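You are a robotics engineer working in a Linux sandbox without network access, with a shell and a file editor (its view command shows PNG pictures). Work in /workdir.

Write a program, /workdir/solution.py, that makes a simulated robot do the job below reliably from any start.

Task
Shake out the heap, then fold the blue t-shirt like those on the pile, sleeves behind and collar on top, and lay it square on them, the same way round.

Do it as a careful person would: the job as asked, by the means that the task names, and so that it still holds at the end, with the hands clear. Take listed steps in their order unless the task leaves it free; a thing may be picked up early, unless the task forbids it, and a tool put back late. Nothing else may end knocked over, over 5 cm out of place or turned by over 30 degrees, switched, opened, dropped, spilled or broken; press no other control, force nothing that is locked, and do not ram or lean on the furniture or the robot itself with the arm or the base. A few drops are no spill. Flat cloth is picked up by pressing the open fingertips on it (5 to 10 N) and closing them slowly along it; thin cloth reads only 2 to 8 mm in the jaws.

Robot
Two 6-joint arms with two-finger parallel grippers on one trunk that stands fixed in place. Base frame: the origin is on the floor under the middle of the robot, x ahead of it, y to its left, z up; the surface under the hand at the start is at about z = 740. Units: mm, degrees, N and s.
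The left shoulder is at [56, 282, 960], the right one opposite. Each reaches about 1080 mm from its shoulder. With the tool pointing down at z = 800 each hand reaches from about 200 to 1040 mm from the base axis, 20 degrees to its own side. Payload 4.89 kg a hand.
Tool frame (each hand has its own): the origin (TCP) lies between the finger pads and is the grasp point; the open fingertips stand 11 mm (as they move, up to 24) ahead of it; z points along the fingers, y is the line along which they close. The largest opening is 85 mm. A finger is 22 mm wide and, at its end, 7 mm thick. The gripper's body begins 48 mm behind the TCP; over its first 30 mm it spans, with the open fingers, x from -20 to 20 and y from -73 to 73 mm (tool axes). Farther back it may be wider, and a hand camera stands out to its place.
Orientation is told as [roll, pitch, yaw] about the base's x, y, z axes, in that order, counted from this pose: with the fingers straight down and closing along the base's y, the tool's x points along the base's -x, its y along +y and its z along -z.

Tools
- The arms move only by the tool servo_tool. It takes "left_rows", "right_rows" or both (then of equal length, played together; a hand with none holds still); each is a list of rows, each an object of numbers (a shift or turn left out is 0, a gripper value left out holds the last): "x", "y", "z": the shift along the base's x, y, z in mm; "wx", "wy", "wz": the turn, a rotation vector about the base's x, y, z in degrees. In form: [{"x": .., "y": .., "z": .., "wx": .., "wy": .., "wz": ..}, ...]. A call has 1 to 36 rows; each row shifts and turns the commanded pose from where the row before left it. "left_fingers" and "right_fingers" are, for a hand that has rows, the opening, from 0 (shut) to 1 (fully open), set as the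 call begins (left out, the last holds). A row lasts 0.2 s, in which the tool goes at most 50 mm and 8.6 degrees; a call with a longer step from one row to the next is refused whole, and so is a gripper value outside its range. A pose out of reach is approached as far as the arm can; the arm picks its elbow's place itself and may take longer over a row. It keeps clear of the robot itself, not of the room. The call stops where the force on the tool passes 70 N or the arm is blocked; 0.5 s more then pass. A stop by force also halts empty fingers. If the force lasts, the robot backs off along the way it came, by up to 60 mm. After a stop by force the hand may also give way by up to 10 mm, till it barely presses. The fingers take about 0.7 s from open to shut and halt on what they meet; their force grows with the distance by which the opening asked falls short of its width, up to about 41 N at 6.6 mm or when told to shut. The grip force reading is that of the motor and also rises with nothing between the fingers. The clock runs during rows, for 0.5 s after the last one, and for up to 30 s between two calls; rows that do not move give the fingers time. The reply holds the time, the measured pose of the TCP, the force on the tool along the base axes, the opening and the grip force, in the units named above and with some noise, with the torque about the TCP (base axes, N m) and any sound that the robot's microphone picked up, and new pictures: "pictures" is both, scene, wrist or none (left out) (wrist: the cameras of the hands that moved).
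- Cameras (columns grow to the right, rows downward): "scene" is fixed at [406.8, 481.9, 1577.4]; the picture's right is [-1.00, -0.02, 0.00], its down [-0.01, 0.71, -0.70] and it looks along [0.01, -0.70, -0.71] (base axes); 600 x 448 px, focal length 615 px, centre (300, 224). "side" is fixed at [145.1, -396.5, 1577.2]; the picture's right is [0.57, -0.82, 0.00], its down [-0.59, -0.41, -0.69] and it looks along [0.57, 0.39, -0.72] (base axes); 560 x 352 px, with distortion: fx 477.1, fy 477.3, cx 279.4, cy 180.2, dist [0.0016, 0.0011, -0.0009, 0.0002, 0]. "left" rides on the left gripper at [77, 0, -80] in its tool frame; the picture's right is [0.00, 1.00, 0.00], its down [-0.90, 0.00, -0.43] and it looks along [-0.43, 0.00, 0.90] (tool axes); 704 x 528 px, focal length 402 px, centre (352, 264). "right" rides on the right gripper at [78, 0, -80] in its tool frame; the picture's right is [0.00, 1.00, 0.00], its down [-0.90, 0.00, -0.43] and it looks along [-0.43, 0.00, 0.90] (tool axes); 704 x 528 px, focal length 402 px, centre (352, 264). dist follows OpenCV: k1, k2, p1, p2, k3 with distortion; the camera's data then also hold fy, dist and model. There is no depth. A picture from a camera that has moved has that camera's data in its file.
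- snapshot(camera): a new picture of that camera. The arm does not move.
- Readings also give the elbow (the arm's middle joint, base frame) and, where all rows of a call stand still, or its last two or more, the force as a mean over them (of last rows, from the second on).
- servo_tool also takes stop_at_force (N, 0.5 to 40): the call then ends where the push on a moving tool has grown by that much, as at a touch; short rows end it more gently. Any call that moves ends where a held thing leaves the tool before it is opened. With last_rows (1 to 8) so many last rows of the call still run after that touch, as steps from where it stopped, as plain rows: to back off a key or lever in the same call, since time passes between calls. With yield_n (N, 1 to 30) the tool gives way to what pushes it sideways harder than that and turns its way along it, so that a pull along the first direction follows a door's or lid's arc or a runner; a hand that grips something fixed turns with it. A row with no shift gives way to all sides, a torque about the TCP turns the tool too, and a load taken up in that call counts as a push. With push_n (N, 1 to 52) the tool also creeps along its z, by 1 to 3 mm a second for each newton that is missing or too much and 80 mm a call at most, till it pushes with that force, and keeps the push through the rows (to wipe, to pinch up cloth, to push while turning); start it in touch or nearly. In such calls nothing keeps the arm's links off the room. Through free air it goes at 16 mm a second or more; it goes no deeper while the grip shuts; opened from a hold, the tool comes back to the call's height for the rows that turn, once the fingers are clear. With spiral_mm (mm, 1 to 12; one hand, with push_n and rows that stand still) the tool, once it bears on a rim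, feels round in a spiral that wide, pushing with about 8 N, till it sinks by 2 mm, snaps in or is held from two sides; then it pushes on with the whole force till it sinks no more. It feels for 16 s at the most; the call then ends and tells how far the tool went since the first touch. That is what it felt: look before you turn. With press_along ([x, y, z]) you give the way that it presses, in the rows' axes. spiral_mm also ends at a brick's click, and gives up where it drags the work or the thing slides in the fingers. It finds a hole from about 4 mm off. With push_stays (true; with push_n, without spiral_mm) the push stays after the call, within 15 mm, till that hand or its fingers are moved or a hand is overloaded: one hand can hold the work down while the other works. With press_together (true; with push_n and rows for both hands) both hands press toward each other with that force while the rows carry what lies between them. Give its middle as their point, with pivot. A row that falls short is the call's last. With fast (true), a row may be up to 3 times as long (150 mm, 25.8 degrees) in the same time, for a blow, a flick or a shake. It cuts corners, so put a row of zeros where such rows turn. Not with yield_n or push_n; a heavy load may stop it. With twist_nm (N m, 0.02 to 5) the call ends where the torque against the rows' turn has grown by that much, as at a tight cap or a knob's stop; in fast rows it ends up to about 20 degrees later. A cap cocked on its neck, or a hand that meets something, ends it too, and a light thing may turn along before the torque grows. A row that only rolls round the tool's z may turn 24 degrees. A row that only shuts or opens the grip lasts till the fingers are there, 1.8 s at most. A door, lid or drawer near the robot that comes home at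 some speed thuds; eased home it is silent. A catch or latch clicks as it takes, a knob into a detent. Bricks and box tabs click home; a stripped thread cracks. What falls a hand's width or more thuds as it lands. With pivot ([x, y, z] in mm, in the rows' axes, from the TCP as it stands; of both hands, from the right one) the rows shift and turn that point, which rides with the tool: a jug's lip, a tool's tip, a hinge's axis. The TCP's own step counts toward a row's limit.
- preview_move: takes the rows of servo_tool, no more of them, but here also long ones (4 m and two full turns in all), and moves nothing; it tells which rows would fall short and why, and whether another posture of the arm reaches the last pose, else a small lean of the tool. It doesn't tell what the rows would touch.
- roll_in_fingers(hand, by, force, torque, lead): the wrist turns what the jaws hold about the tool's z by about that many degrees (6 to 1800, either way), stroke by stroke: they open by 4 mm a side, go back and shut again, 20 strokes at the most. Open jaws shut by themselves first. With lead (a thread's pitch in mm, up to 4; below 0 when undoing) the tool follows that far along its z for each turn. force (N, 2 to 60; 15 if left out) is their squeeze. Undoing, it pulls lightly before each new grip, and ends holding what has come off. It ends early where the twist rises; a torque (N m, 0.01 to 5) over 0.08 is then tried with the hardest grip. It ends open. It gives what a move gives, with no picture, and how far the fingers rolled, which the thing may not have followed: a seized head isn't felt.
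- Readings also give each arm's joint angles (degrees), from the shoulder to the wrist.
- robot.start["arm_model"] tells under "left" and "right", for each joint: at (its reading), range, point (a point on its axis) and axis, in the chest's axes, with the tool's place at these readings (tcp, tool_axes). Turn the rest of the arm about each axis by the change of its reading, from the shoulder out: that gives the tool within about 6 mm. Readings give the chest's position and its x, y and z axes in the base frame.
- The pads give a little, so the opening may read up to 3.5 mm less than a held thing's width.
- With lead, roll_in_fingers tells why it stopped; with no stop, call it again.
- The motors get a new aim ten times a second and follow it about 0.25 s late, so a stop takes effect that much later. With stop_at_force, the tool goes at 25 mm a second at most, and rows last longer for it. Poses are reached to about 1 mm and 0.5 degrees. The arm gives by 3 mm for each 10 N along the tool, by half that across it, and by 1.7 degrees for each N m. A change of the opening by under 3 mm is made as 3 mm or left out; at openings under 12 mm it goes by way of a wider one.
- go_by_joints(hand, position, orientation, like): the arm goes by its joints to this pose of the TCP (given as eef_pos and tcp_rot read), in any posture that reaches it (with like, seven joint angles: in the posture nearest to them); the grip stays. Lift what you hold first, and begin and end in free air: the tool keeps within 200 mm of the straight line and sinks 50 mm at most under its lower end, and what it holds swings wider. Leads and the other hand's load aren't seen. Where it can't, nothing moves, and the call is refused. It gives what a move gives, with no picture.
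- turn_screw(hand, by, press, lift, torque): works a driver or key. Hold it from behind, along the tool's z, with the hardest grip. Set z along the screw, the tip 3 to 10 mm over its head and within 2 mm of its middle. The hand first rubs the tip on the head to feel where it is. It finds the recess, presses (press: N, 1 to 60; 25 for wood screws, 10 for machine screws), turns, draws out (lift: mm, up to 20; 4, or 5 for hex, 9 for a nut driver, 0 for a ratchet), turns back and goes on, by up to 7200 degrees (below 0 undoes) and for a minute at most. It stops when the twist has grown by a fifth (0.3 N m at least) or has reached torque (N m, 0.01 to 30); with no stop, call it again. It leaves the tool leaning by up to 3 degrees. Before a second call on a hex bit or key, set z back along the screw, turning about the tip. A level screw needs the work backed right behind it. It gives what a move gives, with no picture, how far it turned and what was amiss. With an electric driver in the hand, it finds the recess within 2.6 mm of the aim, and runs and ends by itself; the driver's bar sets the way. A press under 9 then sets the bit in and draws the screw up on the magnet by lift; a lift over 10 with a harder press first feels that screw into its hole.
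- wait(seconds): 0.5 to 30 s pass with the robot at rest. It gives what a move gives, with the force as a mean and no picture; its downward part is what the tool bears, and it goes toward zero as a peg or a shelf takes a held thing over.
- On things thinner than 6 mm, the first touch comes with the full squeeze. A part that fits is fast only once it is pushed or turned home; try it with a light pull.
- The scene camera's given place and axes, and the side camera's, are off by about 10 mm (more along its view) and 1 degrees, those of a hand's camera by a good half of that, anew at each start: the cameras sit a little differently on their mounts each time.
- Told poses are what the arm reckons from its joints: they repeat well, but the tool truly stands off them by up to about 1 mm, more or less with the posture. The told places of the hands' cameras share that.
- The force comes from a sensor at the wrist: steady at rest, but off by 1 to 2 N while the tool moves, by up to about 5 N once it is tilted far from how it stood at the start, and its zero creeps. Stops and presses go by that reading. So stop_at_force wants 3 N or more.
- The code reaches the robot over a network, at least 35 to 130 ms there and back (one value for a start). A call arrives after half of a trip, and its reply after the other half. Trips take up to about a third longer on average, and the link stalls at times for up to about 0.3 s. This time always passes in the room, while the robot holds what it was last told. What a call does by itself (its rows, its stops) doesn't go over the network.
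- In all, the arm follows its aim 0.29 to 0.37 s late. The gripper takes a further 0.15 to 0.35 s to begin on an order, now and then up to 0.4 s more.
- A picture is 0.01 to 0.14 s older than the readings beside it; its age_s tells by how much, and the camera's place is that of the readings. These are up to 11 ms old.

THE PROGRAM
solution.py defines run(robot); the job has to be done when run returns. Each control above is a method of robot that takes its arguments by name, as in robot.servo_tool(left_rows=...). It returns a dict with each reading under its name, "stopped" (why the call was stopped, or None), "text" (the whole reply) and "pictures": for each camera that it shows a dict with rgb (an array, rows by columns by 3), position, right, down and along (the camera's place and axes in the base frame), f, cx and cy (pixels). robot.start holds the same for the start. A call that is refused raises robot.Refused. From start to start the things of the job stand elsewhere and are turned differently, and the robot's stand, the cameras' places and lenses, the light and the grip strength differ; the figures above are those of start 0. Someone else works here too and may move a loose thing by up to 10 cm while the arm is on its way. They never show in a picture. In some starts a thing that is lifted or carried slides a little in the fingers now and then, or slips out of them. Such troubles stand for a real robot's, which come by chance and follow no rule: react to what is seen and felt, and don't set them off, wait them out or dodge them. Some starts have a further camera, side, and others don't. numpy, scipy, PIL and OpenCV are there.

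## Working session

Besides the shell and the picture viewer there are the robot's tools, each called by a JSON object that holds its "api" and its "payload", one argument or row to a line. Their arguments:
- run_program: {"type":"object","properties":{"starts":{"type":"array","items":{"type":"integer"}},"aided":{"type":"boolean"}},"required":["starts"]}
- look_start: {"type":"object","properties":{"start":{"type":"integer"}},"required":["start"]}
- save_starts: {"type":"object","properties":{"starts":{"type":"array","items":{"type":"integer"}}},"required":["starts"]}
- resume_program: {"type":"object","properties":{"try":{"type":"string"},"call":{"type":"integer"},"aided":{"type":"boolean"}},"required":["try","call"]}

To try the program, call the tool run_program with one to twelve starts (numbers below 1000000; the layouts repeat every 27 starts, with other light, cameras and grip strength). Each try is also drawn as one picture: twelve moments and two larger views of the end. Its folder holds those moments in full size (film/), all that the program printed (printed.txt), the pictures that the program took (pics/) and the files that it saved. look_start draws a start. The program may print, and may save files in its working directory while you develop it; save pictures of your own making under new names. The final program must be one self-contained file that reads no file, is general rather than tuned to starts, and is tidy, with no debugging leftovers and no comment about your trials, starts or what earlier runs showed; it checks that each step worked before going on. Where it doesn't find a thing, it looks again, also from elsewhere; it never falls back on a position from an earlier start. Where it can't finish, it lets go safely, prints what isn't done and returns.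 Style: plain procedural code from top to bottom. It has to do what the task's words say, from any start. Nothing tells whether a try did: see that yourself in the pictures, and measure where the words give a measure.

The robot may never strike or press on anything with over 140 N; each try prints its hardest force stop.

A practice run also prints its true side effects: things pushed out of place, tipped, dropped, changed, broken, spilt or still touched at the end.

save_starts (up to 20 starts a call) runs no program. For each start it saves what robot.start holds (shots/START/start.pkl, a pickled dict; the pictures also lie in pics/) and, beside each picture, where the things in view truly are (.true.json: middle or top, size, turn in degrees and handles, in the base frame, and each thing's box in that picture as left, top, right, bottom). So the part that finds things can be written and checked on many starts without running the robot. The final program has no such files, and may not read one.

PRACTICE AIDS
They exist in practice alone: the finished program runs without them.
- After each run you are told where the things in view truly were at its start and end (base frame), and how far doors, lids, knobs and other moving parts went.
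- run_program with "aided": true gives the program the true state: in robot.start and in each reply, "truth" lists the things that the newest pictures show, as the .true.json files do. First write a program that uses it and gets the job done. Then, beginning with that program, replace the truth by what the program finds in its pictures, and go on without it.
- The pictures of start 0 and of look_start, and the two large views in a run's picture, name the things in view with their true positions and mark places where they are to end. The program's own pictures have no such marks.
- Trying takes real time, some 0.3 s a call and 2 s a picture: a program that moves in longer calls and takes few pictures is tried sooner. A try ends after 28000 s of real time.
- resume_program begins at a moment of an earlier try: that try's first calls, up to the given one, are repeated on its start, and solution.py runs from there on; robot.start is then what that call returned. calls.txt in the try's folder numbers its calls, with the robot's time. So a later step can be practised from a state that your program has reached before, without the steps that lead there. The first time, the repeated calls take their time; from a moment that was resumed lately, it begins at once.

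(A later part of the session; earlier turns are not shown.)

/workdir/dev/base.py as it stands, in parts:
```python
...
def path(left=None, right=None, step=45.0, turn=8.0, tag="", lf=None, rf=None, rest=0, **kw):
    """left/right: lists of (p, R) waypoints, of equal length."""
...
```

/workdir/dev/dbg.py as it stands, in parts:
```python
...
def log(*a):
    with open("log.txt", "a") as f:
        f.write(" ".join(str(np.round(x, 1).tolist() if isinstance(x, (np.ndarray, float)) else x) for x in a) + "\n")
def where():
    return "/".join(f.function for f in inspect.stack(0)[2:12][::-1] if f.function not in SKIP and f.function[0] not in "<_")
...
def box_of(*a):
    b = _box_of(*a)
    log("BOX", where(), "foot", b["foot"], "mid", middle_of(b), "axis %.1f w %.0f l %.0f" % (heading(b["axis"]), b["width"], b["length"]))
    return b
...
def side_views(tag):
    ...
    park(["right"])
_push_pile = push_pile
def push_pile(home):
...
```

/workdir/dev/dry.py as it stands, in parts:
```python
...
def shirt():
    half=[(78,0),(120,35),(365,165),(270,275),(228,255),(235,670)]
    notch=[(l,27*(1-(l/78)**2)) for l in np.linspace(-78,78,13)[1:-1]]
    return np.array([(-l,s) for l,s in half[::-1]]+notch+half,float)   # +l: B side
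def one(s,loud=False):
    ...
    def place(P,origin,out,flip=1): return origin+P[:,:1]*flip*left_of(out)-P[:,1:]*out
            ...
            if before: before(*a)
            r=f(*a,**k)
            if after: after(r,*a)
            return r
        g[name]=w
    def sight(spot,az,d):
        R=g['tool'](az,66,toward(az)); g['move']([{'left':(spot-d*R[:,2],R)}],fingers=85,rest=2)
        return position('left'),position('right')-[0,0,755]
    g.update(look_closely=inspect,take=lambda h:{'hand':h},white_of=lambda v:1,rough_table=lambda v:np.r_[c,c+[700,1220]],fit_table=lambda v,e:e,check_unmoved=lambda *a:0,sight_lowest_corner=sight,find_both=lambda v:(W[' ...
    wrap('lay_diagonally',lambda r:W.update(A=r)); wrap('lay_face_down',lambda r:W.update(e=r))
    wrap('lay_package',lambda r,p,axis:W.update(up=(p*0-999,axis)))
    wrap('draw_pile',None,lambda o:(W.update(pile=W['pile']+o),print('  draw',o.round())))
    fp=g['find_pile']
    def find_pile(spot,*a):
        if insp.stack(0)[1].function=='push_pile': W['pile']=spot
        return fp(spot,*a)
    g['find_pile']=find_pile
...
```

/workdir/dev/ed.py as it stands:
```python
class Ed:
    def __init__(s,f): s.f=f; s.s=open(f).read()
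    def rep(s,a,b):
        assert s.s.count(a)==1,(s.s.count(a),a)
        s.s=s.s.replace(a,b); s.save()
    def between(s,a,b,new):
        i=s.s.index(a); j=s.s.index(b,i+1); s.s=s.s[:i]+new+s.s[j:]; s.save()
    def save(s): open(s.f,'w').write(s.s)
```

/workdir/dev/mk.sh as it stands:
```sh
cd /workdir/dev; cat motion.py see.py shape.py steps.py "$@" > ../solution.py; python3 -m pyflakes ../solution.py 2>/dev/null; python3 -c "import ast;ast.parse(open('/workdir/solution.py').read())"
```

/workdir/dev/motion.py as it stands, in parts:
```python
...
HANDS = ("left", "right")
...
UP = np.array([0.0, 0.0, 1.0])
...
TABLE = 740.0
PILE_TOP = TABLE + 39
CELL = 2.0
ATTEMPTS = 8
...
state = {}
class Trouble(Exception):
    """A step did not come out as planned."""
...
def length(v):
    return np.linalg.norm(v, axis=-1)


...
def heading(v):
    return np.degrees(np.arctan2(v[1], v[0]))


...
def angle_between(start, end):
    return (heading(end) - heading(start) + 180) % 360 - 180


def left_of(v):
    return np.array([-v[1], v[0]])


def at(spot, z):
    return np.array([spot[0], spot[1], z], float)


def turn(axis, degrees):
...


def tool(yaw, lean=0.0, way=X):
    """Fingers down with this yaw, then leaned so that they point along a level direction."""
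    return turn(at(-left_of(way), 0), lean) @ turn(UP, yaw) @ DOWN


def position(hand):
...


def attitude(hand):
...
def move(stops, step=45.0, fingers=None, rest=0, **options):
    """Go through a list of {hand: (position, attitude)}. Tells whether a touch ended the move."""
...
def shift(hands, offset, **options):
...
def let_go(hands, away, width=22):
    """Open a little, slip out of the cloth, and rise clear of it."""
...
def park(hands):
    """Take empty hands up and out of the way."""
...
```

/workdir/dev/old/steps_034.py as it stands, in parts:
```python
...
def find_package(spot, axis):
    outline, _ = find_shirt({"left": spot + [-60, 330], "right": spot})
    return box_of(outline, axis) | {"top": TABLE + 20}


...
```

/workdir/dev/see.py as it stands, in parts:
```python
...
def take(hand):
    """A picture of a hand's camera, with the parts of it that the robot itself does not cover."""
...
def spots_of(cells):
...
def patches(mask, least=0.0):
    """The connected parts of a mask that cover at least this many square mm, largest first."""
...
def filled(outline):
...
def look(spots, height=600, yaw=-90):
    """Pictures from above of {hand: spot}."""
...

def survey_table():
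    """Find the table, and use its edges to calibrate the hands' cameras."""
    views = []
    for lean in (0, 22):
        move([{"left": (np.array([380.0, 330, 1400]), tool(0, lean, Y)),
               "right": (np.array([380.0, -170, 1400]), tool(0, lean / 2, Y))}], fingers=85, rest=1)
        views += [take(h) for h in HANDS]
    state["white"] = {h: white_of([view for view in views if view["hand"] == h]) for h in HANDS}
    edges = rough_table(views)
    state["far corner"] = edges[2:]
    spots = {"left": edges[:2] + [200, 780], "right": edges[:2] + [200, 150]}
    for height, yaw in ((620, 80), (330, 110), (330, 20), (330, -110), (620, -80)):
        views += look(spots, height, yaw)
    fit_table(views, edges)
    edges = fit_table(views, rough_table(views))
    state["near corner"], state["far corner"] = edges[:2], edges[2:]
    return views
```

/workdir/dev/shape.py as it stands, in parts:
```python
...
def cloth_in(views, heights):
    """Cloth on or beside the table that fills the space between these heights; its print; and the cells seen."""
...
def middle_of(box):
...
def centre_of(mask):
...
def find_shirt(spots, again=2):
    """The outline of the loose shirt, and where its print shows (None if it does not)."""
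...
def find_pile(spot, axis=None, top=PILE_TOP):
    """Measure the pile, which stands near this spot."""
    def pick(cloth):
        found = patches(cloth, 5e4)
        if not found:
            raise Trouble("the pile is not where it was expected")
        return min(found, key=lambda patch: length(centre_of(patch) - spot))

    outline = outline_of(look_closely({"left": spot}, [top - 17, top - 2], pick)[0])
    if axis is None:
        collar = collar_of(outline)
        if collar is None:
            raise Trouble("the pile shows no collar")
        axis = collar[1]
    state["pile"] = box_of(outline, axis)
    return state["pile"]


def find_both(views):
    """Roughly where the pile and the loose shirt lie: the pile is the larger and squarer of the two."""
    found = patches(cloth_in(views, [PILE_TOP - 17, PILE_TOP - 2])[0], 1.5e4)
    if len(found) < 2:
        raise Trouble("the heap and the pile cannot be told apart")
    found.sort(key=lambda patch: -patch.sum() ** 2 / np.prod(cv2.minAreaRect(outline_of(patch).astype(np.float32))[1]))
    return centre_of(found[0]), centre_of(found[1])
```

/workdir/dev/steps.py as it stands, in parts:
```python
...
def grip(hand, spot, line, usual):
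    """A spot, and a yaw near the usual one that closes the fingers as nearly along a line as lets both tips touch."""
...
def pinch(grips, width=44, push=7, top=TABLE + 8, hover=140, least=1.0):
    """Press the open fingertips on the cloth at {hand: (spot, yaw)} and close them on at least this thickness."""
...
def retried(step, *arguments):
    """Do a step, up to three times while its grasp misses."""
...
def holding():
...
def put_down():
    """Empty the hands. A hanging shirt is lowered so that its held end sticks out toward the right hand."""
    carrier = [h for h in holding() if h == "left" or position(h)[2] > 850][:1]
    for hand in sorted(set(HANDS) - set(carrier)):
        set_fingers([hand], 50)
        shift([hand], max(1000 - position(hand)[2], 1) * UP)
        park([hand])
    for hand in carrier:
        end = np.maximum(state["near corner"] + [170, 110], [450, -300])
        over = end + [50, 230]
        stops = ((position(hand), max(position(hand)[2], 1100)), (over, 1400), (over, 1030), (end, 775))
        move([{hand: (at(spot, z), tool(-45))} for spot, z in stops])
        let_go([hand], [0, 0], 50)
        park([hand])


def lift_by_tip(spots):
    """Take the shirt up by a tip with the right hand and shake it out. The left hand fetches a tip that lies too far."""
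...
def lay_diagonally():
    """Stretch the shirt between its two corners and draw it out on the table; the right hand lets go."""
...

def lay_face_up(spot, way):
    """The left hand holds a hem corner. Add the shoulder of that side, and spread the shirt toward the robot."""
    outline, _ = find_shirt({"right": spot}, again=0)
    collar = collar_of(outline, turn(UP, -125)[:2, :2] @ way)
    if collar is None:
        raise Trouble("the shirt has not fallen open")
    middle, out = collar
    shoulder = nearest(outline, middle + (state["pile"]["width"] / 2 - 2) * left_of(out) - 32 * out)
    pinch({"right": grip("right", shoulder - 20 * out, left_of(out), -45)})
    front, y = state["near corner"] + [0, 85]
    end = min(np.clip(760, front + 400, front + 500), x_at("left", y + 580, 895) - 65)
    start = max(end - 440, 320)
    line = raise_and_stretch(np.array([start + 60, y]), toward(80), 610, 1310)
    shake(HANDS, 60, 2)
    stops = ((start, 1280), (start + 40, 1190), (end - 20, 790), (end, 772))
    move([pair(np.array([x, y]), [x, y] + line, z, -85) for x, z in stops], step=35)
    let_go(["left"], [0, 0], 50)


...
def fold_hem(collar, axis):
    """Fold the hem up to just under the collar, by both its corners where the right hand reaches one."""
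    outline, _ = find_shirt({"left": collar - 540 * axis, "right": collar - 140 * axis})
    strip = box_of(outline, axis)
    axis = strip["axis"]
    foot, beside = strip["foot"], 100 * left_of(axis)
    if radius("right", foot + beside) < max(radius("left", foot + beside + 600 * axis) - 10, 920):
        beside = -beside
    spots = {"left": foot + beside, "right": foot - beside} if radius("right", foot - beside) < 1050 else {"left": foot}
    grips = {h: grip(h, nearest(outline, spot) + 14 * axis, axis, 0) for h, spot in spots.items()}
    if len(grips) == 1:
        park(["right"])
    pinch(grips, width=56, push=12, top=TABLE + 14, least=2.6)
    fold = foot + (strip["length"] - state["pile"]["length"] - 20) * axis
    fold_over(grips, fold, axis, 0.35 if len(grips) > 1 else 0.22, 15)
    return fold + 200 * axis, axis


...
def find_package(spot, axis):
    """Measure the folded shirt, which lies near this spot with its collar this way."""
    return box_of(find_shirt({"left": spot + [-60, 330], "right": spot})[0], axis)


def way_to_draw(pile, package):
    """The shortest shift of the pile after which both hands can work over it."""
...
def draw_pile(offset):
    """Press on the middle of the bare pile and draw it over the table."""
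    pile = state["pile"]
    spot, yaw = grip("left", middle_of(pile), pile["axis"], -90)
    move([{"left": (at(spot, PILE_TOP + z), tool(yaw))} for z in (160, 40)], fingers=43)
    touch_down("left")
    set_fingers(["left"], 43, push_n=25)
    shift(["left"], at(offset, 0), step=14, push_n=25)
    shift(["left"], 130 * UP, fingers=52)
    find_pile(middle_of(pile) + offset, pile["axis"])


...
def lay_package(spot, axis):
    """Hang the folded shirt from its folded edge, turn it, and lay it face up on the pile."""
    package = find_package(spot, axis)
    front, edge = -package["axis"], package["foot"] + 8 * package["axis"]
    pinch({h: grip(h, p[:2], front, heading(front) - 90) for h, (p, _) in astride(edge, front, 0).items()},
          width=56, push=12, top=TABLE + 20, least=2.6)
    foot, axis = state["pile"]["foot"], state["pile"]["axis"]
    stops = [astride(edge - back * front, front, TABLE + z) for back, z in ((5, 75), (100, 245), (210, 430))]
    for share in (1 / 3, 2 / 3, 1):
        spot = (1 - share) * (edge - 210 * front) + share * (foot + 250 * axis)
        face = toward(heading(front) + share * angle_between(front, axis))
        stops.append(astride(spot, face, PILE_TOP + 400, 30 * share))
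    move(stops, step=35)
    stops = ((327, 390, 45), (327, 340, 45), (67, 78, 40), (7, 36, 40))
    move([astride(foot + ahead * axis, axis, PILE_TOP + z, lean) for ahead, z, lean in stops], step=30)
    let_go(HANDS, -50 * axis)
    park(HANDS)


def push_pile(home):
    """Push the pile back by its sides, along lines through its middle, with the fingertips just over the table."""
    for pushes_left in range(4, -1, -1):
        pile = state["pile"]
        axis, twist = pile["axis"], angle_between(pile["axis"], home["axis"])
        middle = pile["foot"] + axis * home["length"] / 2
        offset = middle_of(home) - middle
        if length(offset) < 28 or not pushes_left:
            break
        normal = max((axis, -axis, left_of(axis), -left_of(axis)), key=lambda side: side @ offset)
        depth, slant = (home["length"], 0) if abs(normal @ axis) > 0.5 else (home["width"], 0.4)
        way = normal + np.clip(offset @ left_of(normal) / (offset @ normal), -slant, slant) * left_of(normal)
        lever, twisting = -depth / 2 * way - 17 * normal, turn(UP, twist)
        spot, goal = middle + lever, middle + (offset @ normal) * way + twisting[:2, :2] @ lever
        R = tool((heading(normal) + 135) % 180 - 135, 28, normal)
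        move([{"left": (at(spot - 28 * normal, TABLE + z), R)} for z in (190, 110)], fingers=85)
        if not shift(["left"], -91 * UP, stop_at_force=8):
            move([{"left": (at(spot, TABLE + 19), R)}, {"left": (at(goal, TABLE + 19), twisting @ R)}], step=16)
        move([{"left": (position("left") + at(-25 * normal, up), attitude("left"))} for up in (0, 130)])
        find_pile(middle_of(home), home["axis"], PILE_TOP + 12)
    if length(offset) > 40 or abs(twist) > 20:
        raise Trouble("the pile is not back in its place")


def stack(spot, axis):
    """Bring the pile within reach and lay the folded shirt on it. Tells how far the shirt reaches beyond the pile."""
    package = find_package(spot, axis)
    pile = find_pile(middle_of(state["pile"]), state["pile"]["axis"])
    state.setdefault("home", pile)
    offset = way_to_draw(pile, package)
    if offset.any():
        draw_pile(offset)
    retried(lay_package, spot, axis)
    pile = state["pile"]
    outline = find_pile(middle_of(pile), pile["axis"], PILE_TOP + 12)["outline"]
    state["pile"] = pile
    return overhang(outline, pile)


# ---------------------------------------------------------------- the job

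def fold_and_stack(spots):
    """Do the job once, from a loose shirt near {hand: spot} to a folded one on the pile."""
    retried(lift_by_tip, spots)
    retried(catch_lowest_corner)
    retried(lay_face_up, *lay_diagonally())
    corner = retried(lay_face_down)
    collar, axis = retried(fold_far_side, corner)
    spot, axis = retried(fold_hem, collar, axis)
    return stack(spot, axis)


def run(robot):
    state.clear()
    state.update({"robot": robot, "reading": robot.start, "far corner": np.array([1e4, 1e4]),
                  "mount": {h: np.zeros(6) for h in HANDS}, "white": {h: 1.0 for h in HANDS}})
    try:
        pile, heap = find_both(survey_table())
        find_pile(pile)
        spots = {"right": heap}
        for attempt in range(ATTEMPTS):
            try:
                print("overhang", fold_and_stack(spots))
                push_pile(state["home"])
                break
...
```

```bash
cd /workdir/dev; cat > /tmp/e.py <<'EOF'
import sys; sys.path.insert(0,'/workdir/dev')
from ed import Ed
v=Ed('see.py')
v.between('def survey_table():','    state["white"] = {h: white_of','''def survey_table(x):
    """Find the table, looking from this far ahead, and use its edges to calibrate the hands' cameras."""
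    state.update({"far corner": np.full(2, 1e4), "mount": {h: np.zeros(6) for h in HANDS}, "white": {h: 1.0 for h in HANDS}})
    views = []
    for lean in (0, 22):
        move([{"left": (np.array([x, 330, 1400.0]), tool(0, lean, Y)),
               "right": (np.array([x, -170, 1400.0]), tool(0, lean / 2, Y))}], fingers=85, rest=1)
        views += [take(h) for h in HANDS]
''')
h=Ed('shape.py')
h.rep('''    state["pile"] = box_of(outline, axis)
    return state["pile"]
''','''    return box_of(outline, axis)
''')
h.s=h.s[:h.s.index("def find_both(views):")]+'''def find_things():
    """Find the table, the pile and the heap; the pile is the larger and squarer of the two. Gives the heap's place."""
    for x in (380, 460, 540):
        try:
            found = patches(cloth_in(survey_table(x), [PILE_TOP - 17, PILE_TOP - 2])[0], 1.5e4)
            if len(found) < 2:
                raise Trouble("the heap and the pile cannot be told apart")
            found.sort(key=lambda patch: -patch.sum() ** 2 / np.prod(cv2.minAreaRect(np.argwhere(patch))[1]))
            state["pile"] = find_pile(centre_of(found[0]))
            return centre_of(found[1])
        except Trouble as trouble:
            print("Looking again:", trouble)
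    raise Trouble("the heap and the pile were not found, so the shirt is untouched")

'''; h.save()
s=Ed('steps.py')
s.rep('''        move([{hand: (at(spot, z), tool(-45))} for spot, z in stops])
        let_go([hand], [0, 0], 50)
        park([hand])
''','''        try:
            move([{hand: (at(spot, z), tool(-45))} for spot, z in stops])
        finally:
            let_go([hand], [0, 0], 50)
        park([hand])
''')
s.rep('''def lay_face_up(spot, way):''','''def check_folded(box, proper_length):
    """Make sure that a folded shirt is about as wide as the pile, about this long, and without loose ends."""
    if abs(box["width"] - state["pile"]["width"] + 5) > 25 or abs(box["length"] - proper_length) > 25:
        raise Trouble(f"a fold came out {box['width']:.0f} by {box['length']:.0f} mm")
    if overhang(box["outline"], box) > 20:
        raise Trouble("cloth sticks out of a fold")
    return box


def lay_face_up(spot, way):''')
s.rep('''    outline, _ = find_shirt({"left": collar - 540 * axis, "right": collar - 140 * axis})
    strip = box_of(outline, axis)
''','''    outline, _ = find_shirt({"left": collar - 540 * axis, "right": collar - 140 * axis})
    strip = check_folded(box_of(outline, axis), 2 * state["pile"]["length"] - 20)
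''')
s.rep('''    return box_of(find_shirt({"left": spot + [-60, 330], "right": spot})[0], axis)
''','''    outline, _ = find_shirt({"left": spot + [-60, 330], "right": spot})
    return check_folded(box_of(outline, axis), state["pile"]["length"])
''')
s.rep('''    pile = state["pile"]
    spot, yaw = grip("left", middle_of(pile), pile["axis"], -90)''','''    if length(offset) < 15:
        return
    pile = state["pile"]
    spot, yaw = grip("left", middle_of(pile), pile["axis"], -90)''')
s.rep('''    find_pile(middle_of(pile) + offset, pile["axis"])''','''    state["pile"] = find_pile(middle_of(pile) + offset, pile["axis"])''')
s.rep('''    let_go(HANDS, -50 * axis)
''','''    if len(holding()) < 2:
        raise Trouble("the folded shirt has slipped out of a hand")
    let_go(HANDS, -50 * axis)
''')
i=s.s.index("def push_pile(home):")
s.s=s.s[:i]+'''def stack(spot, axis):
    """Bring the pile within reach, and lay the folded shirt square on it."""
    package = find_package(spot, axis)
    state["pile"] = find_pile(middle_of(state["pile"]), state["pile"]["axis"])
    state.setdefault("home", state["pile"])
    state["stacking"] = True
    draw_pile(way_to_draw(state["pile"], package))
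    retried(lay_package, spot, axis)
    pile = state["pile"]
    if overhang(find_pile(middle_of(pile), pile["axis"], PILE_TOP + 12)["outline"], pile) > 25:
        raise Trouble("the shirt does not lie square on the pile")


def take_off_pile():
    """Pick the shirt up from on or beside the pile."""
    pile = state["pile"]
    state["views"] = look({"left": middle_of(pile), "right": middle_of(pile) - 400 * Y})
    depths = ndimage.distance_transform_edt(cloth_in(state["views"], [TABLE + 20])[0] & ~filled(pile["outline"]))
    spot = spots_of(np.unravel_index(depths.argmax(), depths.shape))
    if depths.max() * CELL < 45:
        spot = pile["foot"] + 70 * pile["axis"]
    park(["left"])
    pinch({"right": grip("right", spot, pile["axis"], -45)}, top=PILE_TOP + 45)


def push_pile_home():
    """Push the pile back by its sides, along lines through its middle, with the fingertips just over the table."""
    for pushes_left in range(4, -1, -1):
        pile, home = state["pile"], state["home"]
        axis, twist = pile["axis"], angle_between(pile["axis"], home["axis"])
        middle = pile["foot"] + axis * home["length"] / 2
        offset = middle_of(home) - middle
        if length(offset) < 28 or not pushes_left:
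            break
        normal = max((axis, -axis, left_of(axis), -left_of(axis)), key=lambda side: side @ offset)
        depth, slant = (home["length"] + 20, 0) if abs(normal @ axis) > 0.5 else (home["width"], 0.4)
        way = normal + np.clip(offset @ left_of(normal) / (offset @ normal), -slant, slant) * left_of(normal)
        lever, twisting = -depth / 2 * way - 17 * normal, turn(UP, twist)
        spot, goal = middle + lever, middle + (offset @ normal) * way + twisting[:2, :2] @ lever
        R = tool((heading(normal) + 135) % 180 - 135, 28, normal)
        move([{"left": (at(spot - 35 * normal, TABLE + z), R)} for z in (190, 110)], fingers=85)
        if not shift(["left"], -91 * UP, stop_at_force=8):
            move([{"left": (at(spot, TABLE + 19), R)}, {"left": (at(goal, TABLE + 19), twisting @ R)}], step=16)
        move([{"left": (position("left") + at(-25 * normal, up), attitude("left"))} for up in (0, 130)])
        state["pile"] = find_pile(middle_of(home), home["axis"], PILE_TOP + 12)
    if length(offset) > 40 or abs(twist) > 20:
        raise Trouble("the pile is not back in its place")


# ---------------------------------------------------------------- the job

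def start_over():
    """Put the shirt down on the free part of the table and the pile in its place. Gives where to look for the shirt."""
    if state["stacking"] and not holding():
        retried(take_off_pile)
    put_down()
    if state["stacking"]:
        draw_pile(middle_of(state["home"]) - middle_of(state["pile"]))
        state["stacking"] = False
    return {"left": state["near corner"] + [280, 680], "right": state["near corner"] + [280, 220]}


def fold_and_stack():
    """Take the shirt from its heap to the top of the pile, beginning anew where a step fails."""
    heap = find_things()
    for attempt in range(ATTEMPTS):
        try:
            retried(lift_by_tip, start_over() if attempt else {"right": heap})
            retried(catch_lowest_corner)
            retried(lay_face_up, *lay_diagonally())
            corner = retried(lay_face_down)
            collar, axis = retried(fold_far_side, corner)
            spot, axis = retried(fold_hem, collar, axis)
            return stack(spot, axis)
        except Trouble as trouble:
            print("An attempt failed:", trouble)
    raise Trouble("the shirt does not lie folded and square on the pile")


def tidy_up():
    """Leave the hands empty and the pile in its place."""
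    put_down()
    if "home" in state:
        push_pile_home()


def run(robot):
    state.clear()
    state.update(robot=robot, reading=robot.start, stacking=False)
    for step in (fold_and_stack, tidy_up, put_down):
        try:
            step()
        except Trouble as trouble:
            print("Not done:", trouble)
'''; s.save()
d=Ed('dbg.py')
d.s=d.s[:d.s.index("_push_pile = push_pile")]+'''_push_pile = push_pile_home
def push_pile_home():
    side_views("a")
    _push_pile()
_overhang = overhang
def overhang(o, b):
    r = _overhang(o, b); log("OVERHANG", where(), r); return r
_print = print
def print(*a):
    log("PRINT", *a); _print("t=%.0f" % state["reading"]["time_s"], *a)
'''; d.save()
y=Ed('dry.py')
y.rep('''        if insp.stack(0)[1].function=='push_pile': W['pile']=spot
''','''        fr=insp.stack(0)[1]
        if fr.function=='push_pile_home':
            L=fr.frame.f_locals; W['pile']=W['pile']+(L['offset']@L['normal'])*L['way']; print('  push',(L['offset']@L['normal']*L['way']).round())
''')
y.rep(",find_both=lambda v:(W['pile'],c+[270,390]))",")\n    def ft():\n        g['survey_table'](380); st['pile']=g['find_pile'](W['pile']); return c+[270,390]\n    g['find_things']=ft")
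EOF
python3 /tmp/e.py; sh mk.sh; python3 dry.py 2>&1 | grep -v "grip turned" | head -150
```

```text
layout 0 [ 250. -472.] (530, 508, -105)
  draw [ 101. -377.]
  push [-42. 361.]
  push [-59.  16.]
  sim 237 s, cpu 1
layout 1 [ 250. -572.] (477, 382, -91)
  draw [ 155. -280.]
  push [-106.  279.]
  push [-49.   1.]
  sim 236 s, cpu 1
layout 2 [ 400. -622.] (709, 338, -100)
  draw [ -4. -20.]
  sim 216 s, cpu 1
layout 3 [ 400. -422.] (621, 598, -91)
  draw [  78. -310.]
  push [-78. 310.]
  sim 229 s, cpu 1
layout 4 [ 500. -322.] (791, 655, -92)
  draw [ -91. -369.]
  push [ 90. 369.]
  sim 237 s, cpu 1
layout 5 [ 450. -572.] (736, 370, -83)
  draw [ -46. -111.]
  push [ 29. 109.]
  sim 227 s, cpu 1
layout 6 [ 350. -272.] (630, 691, -93)
  draw [  59. -385.]
  push [-58. 385.]
  sim 232 s, cpu 1
layout 7 [350.  28.] (584, 997, -94)
  draw [ -81. -463.]
  push [ 82. 462.]
  sim 239 s, cpu 1
layout 8 [ 450. -172.] (727, 800, -97)
  draw [ -56. -436.]
  push [ 55. 437.]
  sim 239 s, cpu 1
layout 9 [ 300. -522.] (607, 440, -85)
  draw [  83. -171.]
  push [-83. 171.]
  sim 226 s, cpu 1
layout 10 [ 400. -422.] (724, 529, -94)
  draw [ -38. -217.]
  push [ 39. 216.]
  sim 228 s, cpu 1
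layout 11 [ 450. -522.] (713, 455, -98)
  draw [ -43. -101.]
  push [ 44. 102.]
  sim 225 s, cpu 1
layout 12 [ 450. -372.] (759, 574, -81)
  draw [ -69. -323.]
  push [ 68. 323.]
  sim 231 s, cpu 1
layout 13 [ 400. -322.] (639, 619, -85)
  draw [  48. -347.]
  push [-48. 347.]
  sim 231 s, cpu 1
layout 14 [ 250. -372.] (564, 581, -95)
  draw [ 123. -263.]
  push [-77. 258.]
  push [-46.   4.]
  sim 238 s, cpu 1
layout 15 [ 500. -472.] (790, 500, -90)
  draw [ -86. -224.]
  push [ 86. 225.]
  sim 233 s, cpu 1
layout 16 [ 400. -322.] (690, 640, -90)
  draw [  -0. -350.]
  push [  0. 350.]
  sim 233 s, cpu 1
layout 17 [ 300. -122.] (590, 840, -90)
  draw [  23. -439.]
  push [-24. 439.]
  sim 236 s, cpu 1
layout 18 [ 550. -472.] (810, 510, -80)
  draw [ -50. -367.]
  push [ 50. 367.]
  sim 233 s, cpu 1
layout 19 [ 200. -522.] (543, 438, -99)
  draw [ 108. -280.]
  push [-62. 273.]
  push [-46.   7.]
  sim 238 s, cpu 1
layout 20 [ 450. -522.] (738, 429, -88)
  draw [ -49. -142.]
  push [ 49. 141.]
  sim 227 s, cpu 1
layout 21 [ 300. -622.] (533, 332, -84)
  draw [ 123. -170.]
  push [-91. 173.]
  push [-32.  -3.]
  sim 235 s, cpu 1
layout 22 [ 200. -422.] (412, 550, -89)
  draw [ 242. -403.]
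  push [-170.  405.]
  push [-72.  -1.]
  sim 239 s, cpu 1
layout 23 [ 300. -122.] (590, 840, -90)
  draw [  23. -439.]
  push [-24. 439.]
  sim 236 s, cpu 1
layout 24 [ 300. -422.] (546, 522, -83)
  draw [ 142. -264.]
  push [-142.  265.]
  sim 228 s, cpu 1
layout 25 [ 500. -522.] (785, 472, -86)
  draw [ -90. -212.]
  push [ 68. 210.]
  sim 232 s, cpu 1
layout 26 [350. -72.] (563, 943, -90)
  draw [ -67. -425.]
  push [ 68. 424.]
  sim 236 s, cpu 1
```

```bash
cd /workdir/dev; python3 -c "
import cv2,numpy as np
m=np.zeros((50,50),bool); m[5:20,5:40]=1; print(cv2.minAreaRect(np.argwhere(m)))"; sh mk.sh dbg.py
```

```text
((12.0, 22.0), (34.0, 14.0), 90.0)
```

{"api": "run_program", "payload": {
  "starts": [34,44,49,35,53,27],
  "aided": true
}}

```text
start 34: the program ran to its end; ended at 816 s after 356 calls; force stops 2, the hardest at 70 N; side effects: none; picture: runs/036_start34/film.png
truly, at the start (base frame, mm): blue t-shirt middle [561.0, 463.0, 784.0], its own corners (two of the hem, then the upper outer ends) [[468.0, 480.0, 744.0], [576.0, 479.0, 742.0], [449.0, 360.0, 752.0], [511.0, 539.0, 741.0]], the middle of its top edge [659.0, 402.0, 744.0], 12% lying open
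truly, at the end (base frame, mm): blue t-shirt middle [548.0, 309.0, 770.0], its own corners (two of the hem, then the upper outer ends) [[506.0, 361.0, 744.0], [490.0, 327.0, 742.0], [613.0, 370.0, 783.0], [587.0, 463.0, 741.0]], the middle of its top edge [554.0, 306.0, 741.0], 18% lying open
t=68 Trying again: the two views disagree about the lowest corner
t=73 Trying again: the two views disagree about the lowest corner
t=78 An attempt failed: the two views disagree about the lowest corner
t=156 An attempt failed: stopped in row 10 (left hand): the force on the tool passed its limit at 70 N (the readings are from after the stop); the commanded pose is now the measured one
t=232 An attempt failed: stopped in row 10 (left hand): the force on the tool passed its limit at 70 N (the readings are from after the stop); the commanded pose is now the measured one
t=300 Trying again: the tip lay beyond the right hand's reach
t=506 An attempt failed: there is no room to bring the pile within reach
t=582 Trying again: the two views disagree about the lowest corner
t=587 Trying again: the two views disagree about the lowest corner
t=592 An attempt failed: the two views disagree about the lowest corner
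t=650 An attempt failed: nothing hangs from the hand
t=711 An attempt failed: nothing hangs from the hand
t=769 An attempt failed: nothing hangs from the hand
t=769 Not done: the shirt does not lie folded and square on the pile
[ WARN:0@3613.648] global loadsave.cpp:1063 imwrite_ Unsupported depth image for selected encoder is fallbacked to CV_8U.

start 44: the program ran to its end; ended at 484 s after 237 calls; force stops 0; side effects: none; picture: runs/036_start44/film.png
truly, at the start (base frame, mm): blue t-shirt middle [478.0, 286.0, 784.0], its own corners (two of the hem, then the upper outer ends) [[392.0, 247.0, 745.0], [481.0, 308.0, 742.0], [445.0, 138.0, 752.0], [393.0, 320.0, 741.0]], the middle of its top edge [593.0, 294.0, 744.0], 12% lying open
truly, at the end (base frame, mm): blue t-shirt middle [627.0, 836.0, 794.0], its own corners (two of the hem, then the upper outer ends) [[753.0, 961.0, 802.0], [760.0, 798.0, 784.0], [706.0, 868.0, 795.0], [697.0, 824.0, 801.0]], the middle of its top edge [794.0, 861.0, 781.0], 27% lying open
t=288 An attempt failed: a hand fell short of its goal
t=344 An attempt failed: the shirt is not where it was expected
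t=360 An attempt failed: the shirt is not where it was expected
t=375 An attempt failed: the shirt is not where it was expected
t=390 An attempt failed: the shirt is not where it was expected
t=406 An attempt failed: the shirt is not where it was expected
t=421 An attempt failed: the shirt is not where it was expected
t=436 An attempt failed: the shirt is not where it was expected
t=436 Not done: the shirt does not lie folded and square on the pile
[ WARN:0@1791.700] global loadsave.cpp:1063 imwrite_ Unsupported depth image for selected encoder is fallbacked to CV_8U.

start 49: the program ran to its end; ended at 451 s after 241 calls; force stops 0; side effects: none; picture: runs/036_start49/film.png
truly, at the start (base frame, mm): blue t-shirt middle [511.0, -23.0, 784.0], its own corners (two of the hem, then the upper outer ends) [[418.0, -5.0, 744.0], [527.0, -8.0, 742.0], [399.0, -125.0, 752.0], [462.0, 54.0, 741.0]], the middle of its top edge [609.0, -84.0, 744.0], 12% lying open
truly, at the end (base frame, mm): blue t-shirt middle [403.0, 570.0, 792.0], its own corners (two of the hem, then the upper outer ends) [[537.0, 633.0, 784.0], [521.0, 466.0, 787.0], [485.0, 573.0, 791.0], [498.0, 563.0, 800.0]], the middle of its top edge [575.0, 577.0, 781.0], 29% lying open
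t=281 An attempt failed: the shirt does not lie square on the pile
t=336 An attempt failed: the shirt is not where it was expected
t=348 An attempt failed: the shirt is not where it was expected
t=361 An attempt failed: the shirt is not where it was expected
t=373 An attempt failed: the shirt is not where it was expected
t=385 An attempt failed: the shirt is not where it was expected
t=398 An attempt failed: the shirt is not where it was expected
t=410 An attempt failed: the shirt is not where it was expected
t=410 Not done: the shirt does not lie folded and square on the pile
[ WARN:0@1783.213] global loadsave.cpp:1063 imwrite_ Unsupported depth image for selected encoder is fallbacked to CV_8U.

start 35: the program ran to its end; ended at 487 s after 237 calls; force stops 0; side effects: none; picture: runs/036_start35/film.png
truly, at the start (base frame, mm): blue t-shirt middle [676.0, 295.0, 784.0], its own corners (two of the hem, then the upper outer ends) [[582.0, 300.0, 744.0], [689.0, 312.0, 742.0], [578.0, 179.0, 752.0], [616.0, 364.0, 741.0]], the middle of its top edge [781.0, 247.0, 744.0], 12% lying open
truly, at the end (base frame, mm): blue t-shirt middle [707.0, 821.0, 794.0], its own corners (two of the hem, then the upper outer ends) [[868.0, 931.0, 794.0], [814.0, 733.0, 786.0], [790.0, 818.0, 795.0], [780.0, 791.0, 801.0]], the middle of its top edge [855.0, 785.0, 781.0], 26% lying open
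t=284 An attempt failed: a hand fell short of its goal
t=342 An attempt failed: the shirt is not where it was expected
t=357 An attempt failed: the shirt is not where it was expected
t=374 An attempt failed: the shirt is not where it was expected
t=390 An attempt failed: the shirt is not where it was expected
t=406 An attempt failed: the shirt is not where it was expected
t=422 An attempt failed: the shirt is not where it was expected
t=438 An attempt failed: the shirt is not where it was expected
t=438 Not done: the shirt does not lie folded and square on the pile
[ WARN:0@1838.074] global loadsave.cpp:1063 imwrite_ Unsupported depth image for selected encoder is fallbacked to CV_8U.

start 53: the program ran to its end; ended at 767 s after 331 calls; force stops 0; side effects: none; picture: runs/036_start53/film.png
truly, at the start (base frame, mm): blue t-shirt middle [566.0, 408.0, 784.0], its own corners (two of the hem, then the upper outer ends) [[472.0, 406.0, 744.0], [578.0, 426.0, 742.0], [477.0, 286.0, 752.0], [502.0, 473.0, 741.0]], the middle of its top edge [675.0, 368.0, 744.0], 12% lying open
truly, at the end (base frame, mm): blue t-shirt middle [579.0, 201.0, 776.0], its own corners (two of the hem, then the upper outer ends) [[511.0, 74.0, 755.0], [578.0, 249.0, 828.0], [622.0, 169.0, 749.0], [695.0, 299.0, 746.0]], the middle of its top edge [542.0, 243.0, 767.0], 16% lying open
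t=281 An attempt failed: a hand fell short of its goal
t=355 An attempt failed: nothing hangs from the hand
t=415 An attempt failed: nothing hangs from the hand
t=470 An attempt failed: nothing hangs from the hand
t=526 An attempt failed: nothing hangs from the hand
t=582 An attempt failed: nothing hangs from the hand
t=637 An attempt failed: nothing hangs from the hand
t=723 An attempt failed: the shirt has not fallen open
t=723 Not done: the shirt does not lie folded and square on the pile
[ WARN:0@3582.102] global loadsave.cpp:1063 imwrite_ Unsupported depth image for selected encoder is fallbacked to CV_8U.

start 27: the program ran to its end; ended at 337 s after 159 calls; force stops 0; side effects: tee pile was pushed out of place; picture: runs/036_start27/film.png
truly, at the start (base frame, mm): blue t-shirt middle [502.0, -75.0, 784.0], its own corners (two of the hem, then the upper outer ends) [[410.0, -94.0, 744.0], [510.0, -54.0, 742.0], [437.0, -212.0, 752.0], [427.0, -23.0, 741.0]], the middle of its top edge [616.0, -94.0, 744.0], 12% lying open
truly, at the end (base frame, mm): blue t-shirt middle [591.0, 493.0, 792.0], its own corners (two of the hem, then the upper outer ends) [[754.0, 527.0, 784.0], [653.0, 359.0, 793.0], [690.0, 483.0, 785.0], [659.0, 428.0, 803.0]], the middle of its top edge [770.0, 454.0, 781.0], 29% lying open
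[ WARN:0@1410.042] global loadsave.cpp:1063 imwrite_ Unsupported depth image for selected encoder is fallbacked to CV_8U.
t=327 Not done: stopped in row 4 (left hand): the held thing left the tool; the commanded pose is now the measured one
```

```bash
cd /workdir/runs; cat ../dev/lg.py; for s in 44 35 53; do echo == $s; grep -n -B7 -A1 "fell short" 036_start$s/log.txt | head -24 | cut -c1-330; done
```

```text
import sys,re
# compact log view
h=None
for l in open(sys.argv[1]+'/log.txt'):
    l=l.rstrip()
    if l.startswith('     truth') or l.startswith('snap'):
        m=re.search(r"'own_corners': (.*?\]\]).*'lies_open': ([\d.]+), 'neck': (.*?\])",l)
        if l.startswith('snap'): print('   ',l[:28], (m.group(1)+' open '+m.group(2)+' neck '+m.group(3)).replace('.0,',',').replace('.0]',']') if m else '')
    elif re.match(r'     (left|right) ',l):
        side=l.split()[0]
        if len(sys.argv)>2 and side[0] in sys.argv[2]: print('  ',l.strip().rsplit('[',1)[0])
    elif re.match(r'\d+ ',l): print(l[:110].replace('stop: None',''))
    elif not re.match(r'(left|right|time|chest|stopped|clock)',l): print(l[:200])
== 44
349-     right [430.0, 344.6, 830.8] [36.4, 3.0, -80.5] F [1.9, 0.5, -1.8] w 7.9 17.9 [62.5, 54.2, 0.0, 71.2, 151.4, 116.6, 137.7]
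350-#135 fold_and_stack/stack/lay_package/let_go/set_fingers t=287.1 real=1426 
351-     left [396.5, 521.3, 829.3] [6.3, -5.0, -79.4] F [0.2, -0.3, 0.2] w 22.3 0.0 [-45.0, -3.7, 0.0, 148.3, 146.9, 82.3, -123.9]
352-     right [430.1, 344.5, 830.7] [36.3, 3.0, -80.4] F [1.5, 0.0, -2.0] w 22.0 0.0 [62.4, 54.2, 0.0, 71.2, 151.4, 116.5, 137.6]
353-#136 fold_and_stack/stack/lay_package/let_go/shift t=288.0 real=1435 
354-     left [380.5, 518.7, 843.9] [4.7, -4.9, -79.2] F [0.5, -0.3, 0.0] w 22.3 0.1 [-46.1, -8.9, 0.0, 148.3, 140.4, 83.3, -125.0]
355-     right [426.4, 343.5, 834.0] [36.3, 3.0, -80.4] F [1.2, 0.2, -2.8] w 22.0 0.2 [62.6, 53.7, 0.0, 71.7, 151.3, 116.6, 137.8]
356:PRINT An attempt failed: a hand fell short of its goal
357-#137 fold_and_stack/start_over/take_off_pile/look t=291.9 real=1451 
--
586-     right [579.7, 39.5, 1247.4] [0.1, 11.6, -90.0] F [0.2, -0.2, -1.4] w 50.0 0.0 [26.6, 24.9, 0.0, 45.7, 75.9, 79.7, 117.1]
587-#222 tidy_up/put_down/park t=447.6 real=1787 
588-     left [420.0, 640.1, 1280.1] [0.2, 0.0, -44.9] F [0.3, -0.6, 0.2] w 85.1 0.1 [-50.0, -8.9, 0.0, 77.7, 69.0, 90.0, -94.9]
589-     right [420.6, -501.1, 1279.7] [0.0, 0.1, -44.9] F [-0.5, 0.0, 0.1] w 84.8 0.0 [-33.9, -15.8, 0.0, 82.8, 66.8, 90.0, 11.0]
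590-#223 tidy_up/push_pile_home/side_views t=453.8 real=1791 
591-     left [419.9, 640.3, 1280.0] [0.2, 0.0, -44.9] F [0.6, -0.4, 0.0] w 85.1 0.1 [-50.0, -8.9, 0.0, 77.7, 69.0, 90.0, -94.9]
592-     right [646.7, 480.6, 973.2] [-26.8, -52.4, 108.4] F [1.8, -2.5, -3.8] w 84.8 0.1 [43.9, 84.7, 0.0, 1.4, 138.7, 63.7, -37.9]
593:side view a hand fell short of its goal
594-#224 snap v_058_right tidy_up/push_pile_home/side_views [([[751.0, 920.0, 802.0], [758.0, 757.0, 784.0], [704.0, 827.0, 795.0], [695.0, 783.0, 801.0]], [791.0, 819.0, 781.0], 829.0, [[457.0, 889.0, 801.0], [501.0, 646.0, 807.0], [812.0, 714.0, 805.0], [759.0, 938.0, 800.0]]), ([632.0, 793.0, 769.0], -81.0), ([645.0, 809.0, 7
== 35
349-     right [470.8, 327.3, 815.0] [40.7, 2.3, -98.5] F [0.7, 0.4, 0.8] w 7.2 26.3 [62.0, 59.5, 0.0, 62.6, 140.1, 127.2, 155.3]
350-#135 fold_and_stack/stack/lay_package/let_go/set_fingers t=282.7 real=1424 
351-     left [496.0, 506.1, 815.7] [29.6, -6.4, -97.9] F [0.8, -1.9, -0.2] w 22.3 0.1 [-44.2, 13.7, 0.0, 148.4, 176.9, 63.3, -136.9]
352-     right [471.0, 327.2, 815.0] [40.6, 2.3, -98.5] F [0.2, 0.5, 0.4] w 22.0 0.1 [62.0, 59.5, 0.0, 62.6, 140.1, 127.1, 155.3]
353-#136 fold_and_stack/stack/lay_package/let_go/shift t=283.7 real=1431 
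354-     left [479.5, 507.7, 829.4] [26.7, -7.5, -97.5] F [0.7, -1.8, -0.5] w 22.3 0.1 [-45.5, 7.4, 0.0, 148.4, 167.1, 64.6, -138.6]
355-     right [458.0, 328.6, 826.4] [38.2, 3.2, -98.6] F [-0.5, 0.6, 0.3] w 22.0 0.1 [62.3, 57.4, 0.0, 63.8, 138.4, 124.8, 156.5]
356:PRINT An attempt failed: a hand fell short of its goal
357-#137 fold_and_stack/start_over/take_off_pile/look t=287.6 real=1446 
--
586-     right [711.2, -30.6, 1244.6] [2.3, 14.2, -89.3] F [-0.3, 0.0, 0.1] w 50.5 0.1 [16.5, 37.2, 0.0, 27.2, 70.6, 77.0, 106.8]
587-#222 tidy_up/put_down/park t=450.2 real=1834 
588-     left [420.2, 639.6, 1280.4] [0.4, 0.2, -45.2] F [0.1, -0.6, 0.3] w 85.3 0.0 [-49.8, -9.1, 0.0, 77.8, 69.2, 90.2, -95.0]
589-     right [420.3, -500.1, 1280.6] [-0.1, -0.2, -44.9] F [-0.2, 0.1, -0.1] w 85.3 0.2 [-33.7, -16.0, 0.0, 82.9, 67.1, 90.2, 11.2]
590-#223 tidy_up/push_pile_home/side_views t=456.4 real=1837 
591-     left [420.3, 639.6, 1280.0] [0.4, 0.2, -45.2] F [-0.1, -0.2, 0.4] w 85.3 0.1 [-49.8, -9.1, 0.0, 77.9, 69.2, 90.2, -95.0]
592-     right [665.2, 472.6, 966.2] [-19.9, -51.2, 88.4] F [0.1, -0.5, 1.3] w 85.3 0.2 [45.5, 83.9, 0.0, 2.6, 139.0, 75.5, -26.2]
593:side view a hand fell short of its goal
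594-#224 snap v_058_right tidy_up/push_pile_home/side_views [([[874.0, 856.0, 799.0], [806.0, 665.0, 787.0], [788.0, 752.0, 795.0], [776.0, 726.0, 801.0]], [850.0, 714.0, 781.0], 834.0, [[541.0, 654.0, 800.0], [845.0, 640.0, 804.0], [889.0, 853.0, 794.0], [585.0, 906.0, 798.0]]), ([715.0, 743.0, 769.0], -102.0), ([730.0, 747.0, 
== 53
342-     right [677.8, 250.4, 775.7] [4.2, 2.7, -1.5] F [-0.3, -0.2, 4.0] w 6.7 20.1 [37.6, 74.1, 0.0, 24.8, 99.5, 85.0, 39.2]
343-#132 fold_and_stack/stack/lay_package t=276.0 real=1376 
344-     left [572.0, 625.1, 1177.8] [30.2, -0.2, -90.5] F [-0.4, -1.2, -0.8] w 7.9 9.0 [-45.6, -8.5, 0.0, 103.0, 116.4, 68.6, -131.9]
345-     right [569.9, 445.6, 1177.2] [44.7, 39.7, -85.6] F [-0.7, -2.7, -1.6] w 4.8 39.5 [55.5, 59.0, 0.0, 24.0, 138.5, 105.2, 149.9]
346-#133 fold_and_stack/stack/lay_package t=280.8 real=1420 
347-     left [406.9, 627.0, 873.9] [31.7, -10.2, -90.0] F [-0.3, -0.7, -0.4] w 7.9 8.6 [-72.0, -5.7, 0.0, 147.6, 143.2, 56.9, -158.7]
348-     right [416.0, 446.5, 884.4] [20.2, 10.9, -92.5] F [0.5, -0.7, -0.7] w 4.8 39.9 [63.0, 63.4, 0.0, 37.5, 119.2, 103.9, 155.2]
349:PRINT An attempt failed: a hand fell short of its goal
350-#134 fold_and_stack/start_over/put_down/set_fingers t=282.7 real=1437 
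--
876-     right [420.7, -499.9, 1281.1] [0.1, 0.0, -45.1] F [-0.3, 0.4, -0.6] w 85.2 0.0 [-33.8, -15.9, 0.0, 82.7, 66.8, 89.9, 11.3]
877-#322 tidy_up/put_down/park t=746.5 real=3578 
878-     left [418.6, 640.1, 1280.6] [-0.2, -0.1, -45.3] F [-0.2, -0.6, -0.6] w 85.2 0.2 [-50.2, -8.9, 0.0, 77.5, 68.4, 89.9, -95.4]
879-     right [420.5, -500.1, 1281.2] [0.1, 0.0, -45.1] F [-0.8, 0.5, -0.7] w 85.2 0.0 [-33.9, -15.9, 0.0, 82.7, 66.8, 89.9, 11.3]
880-#323 tidy_up/push_pile_home/side_views t=752.6 real=3581 
881-     left [419.0, 639.9, 1279.7] [-0.2, 0.1, -45.3] F [0.3, 0.3, -1.1] w 85.2 0.1 [-50.0, -8.9, 0.0, 77.6, 68.6, 90.1, -95.3]
882-     right [541.8, 545.5, 994.4] [-8.8, -55.2, 78.5] F [-1.4, -0.5, -0.3] w 85.2 0.1 [53.7, 82.6, 0.0, 2.4, 139.8, 78.4, -14.1]
883:side view a hand fell short of its goal
884-#324 snap v_070_right tidy_up/push_pile_home/side_views [([[511.0, 74.0, 755.0], [578.0, 249.0, 828.0], [622.0, 169.0, 749.0], [695.0, 299.0, 746.0]], [542.0, 243.0, 767.0], 860.0, [[510.0, -2.0, 762.0], [532.0, -15.0, 760.0], [701.0, 301.0, 752.0], [569.0, 340.0, 748.0]])]
```

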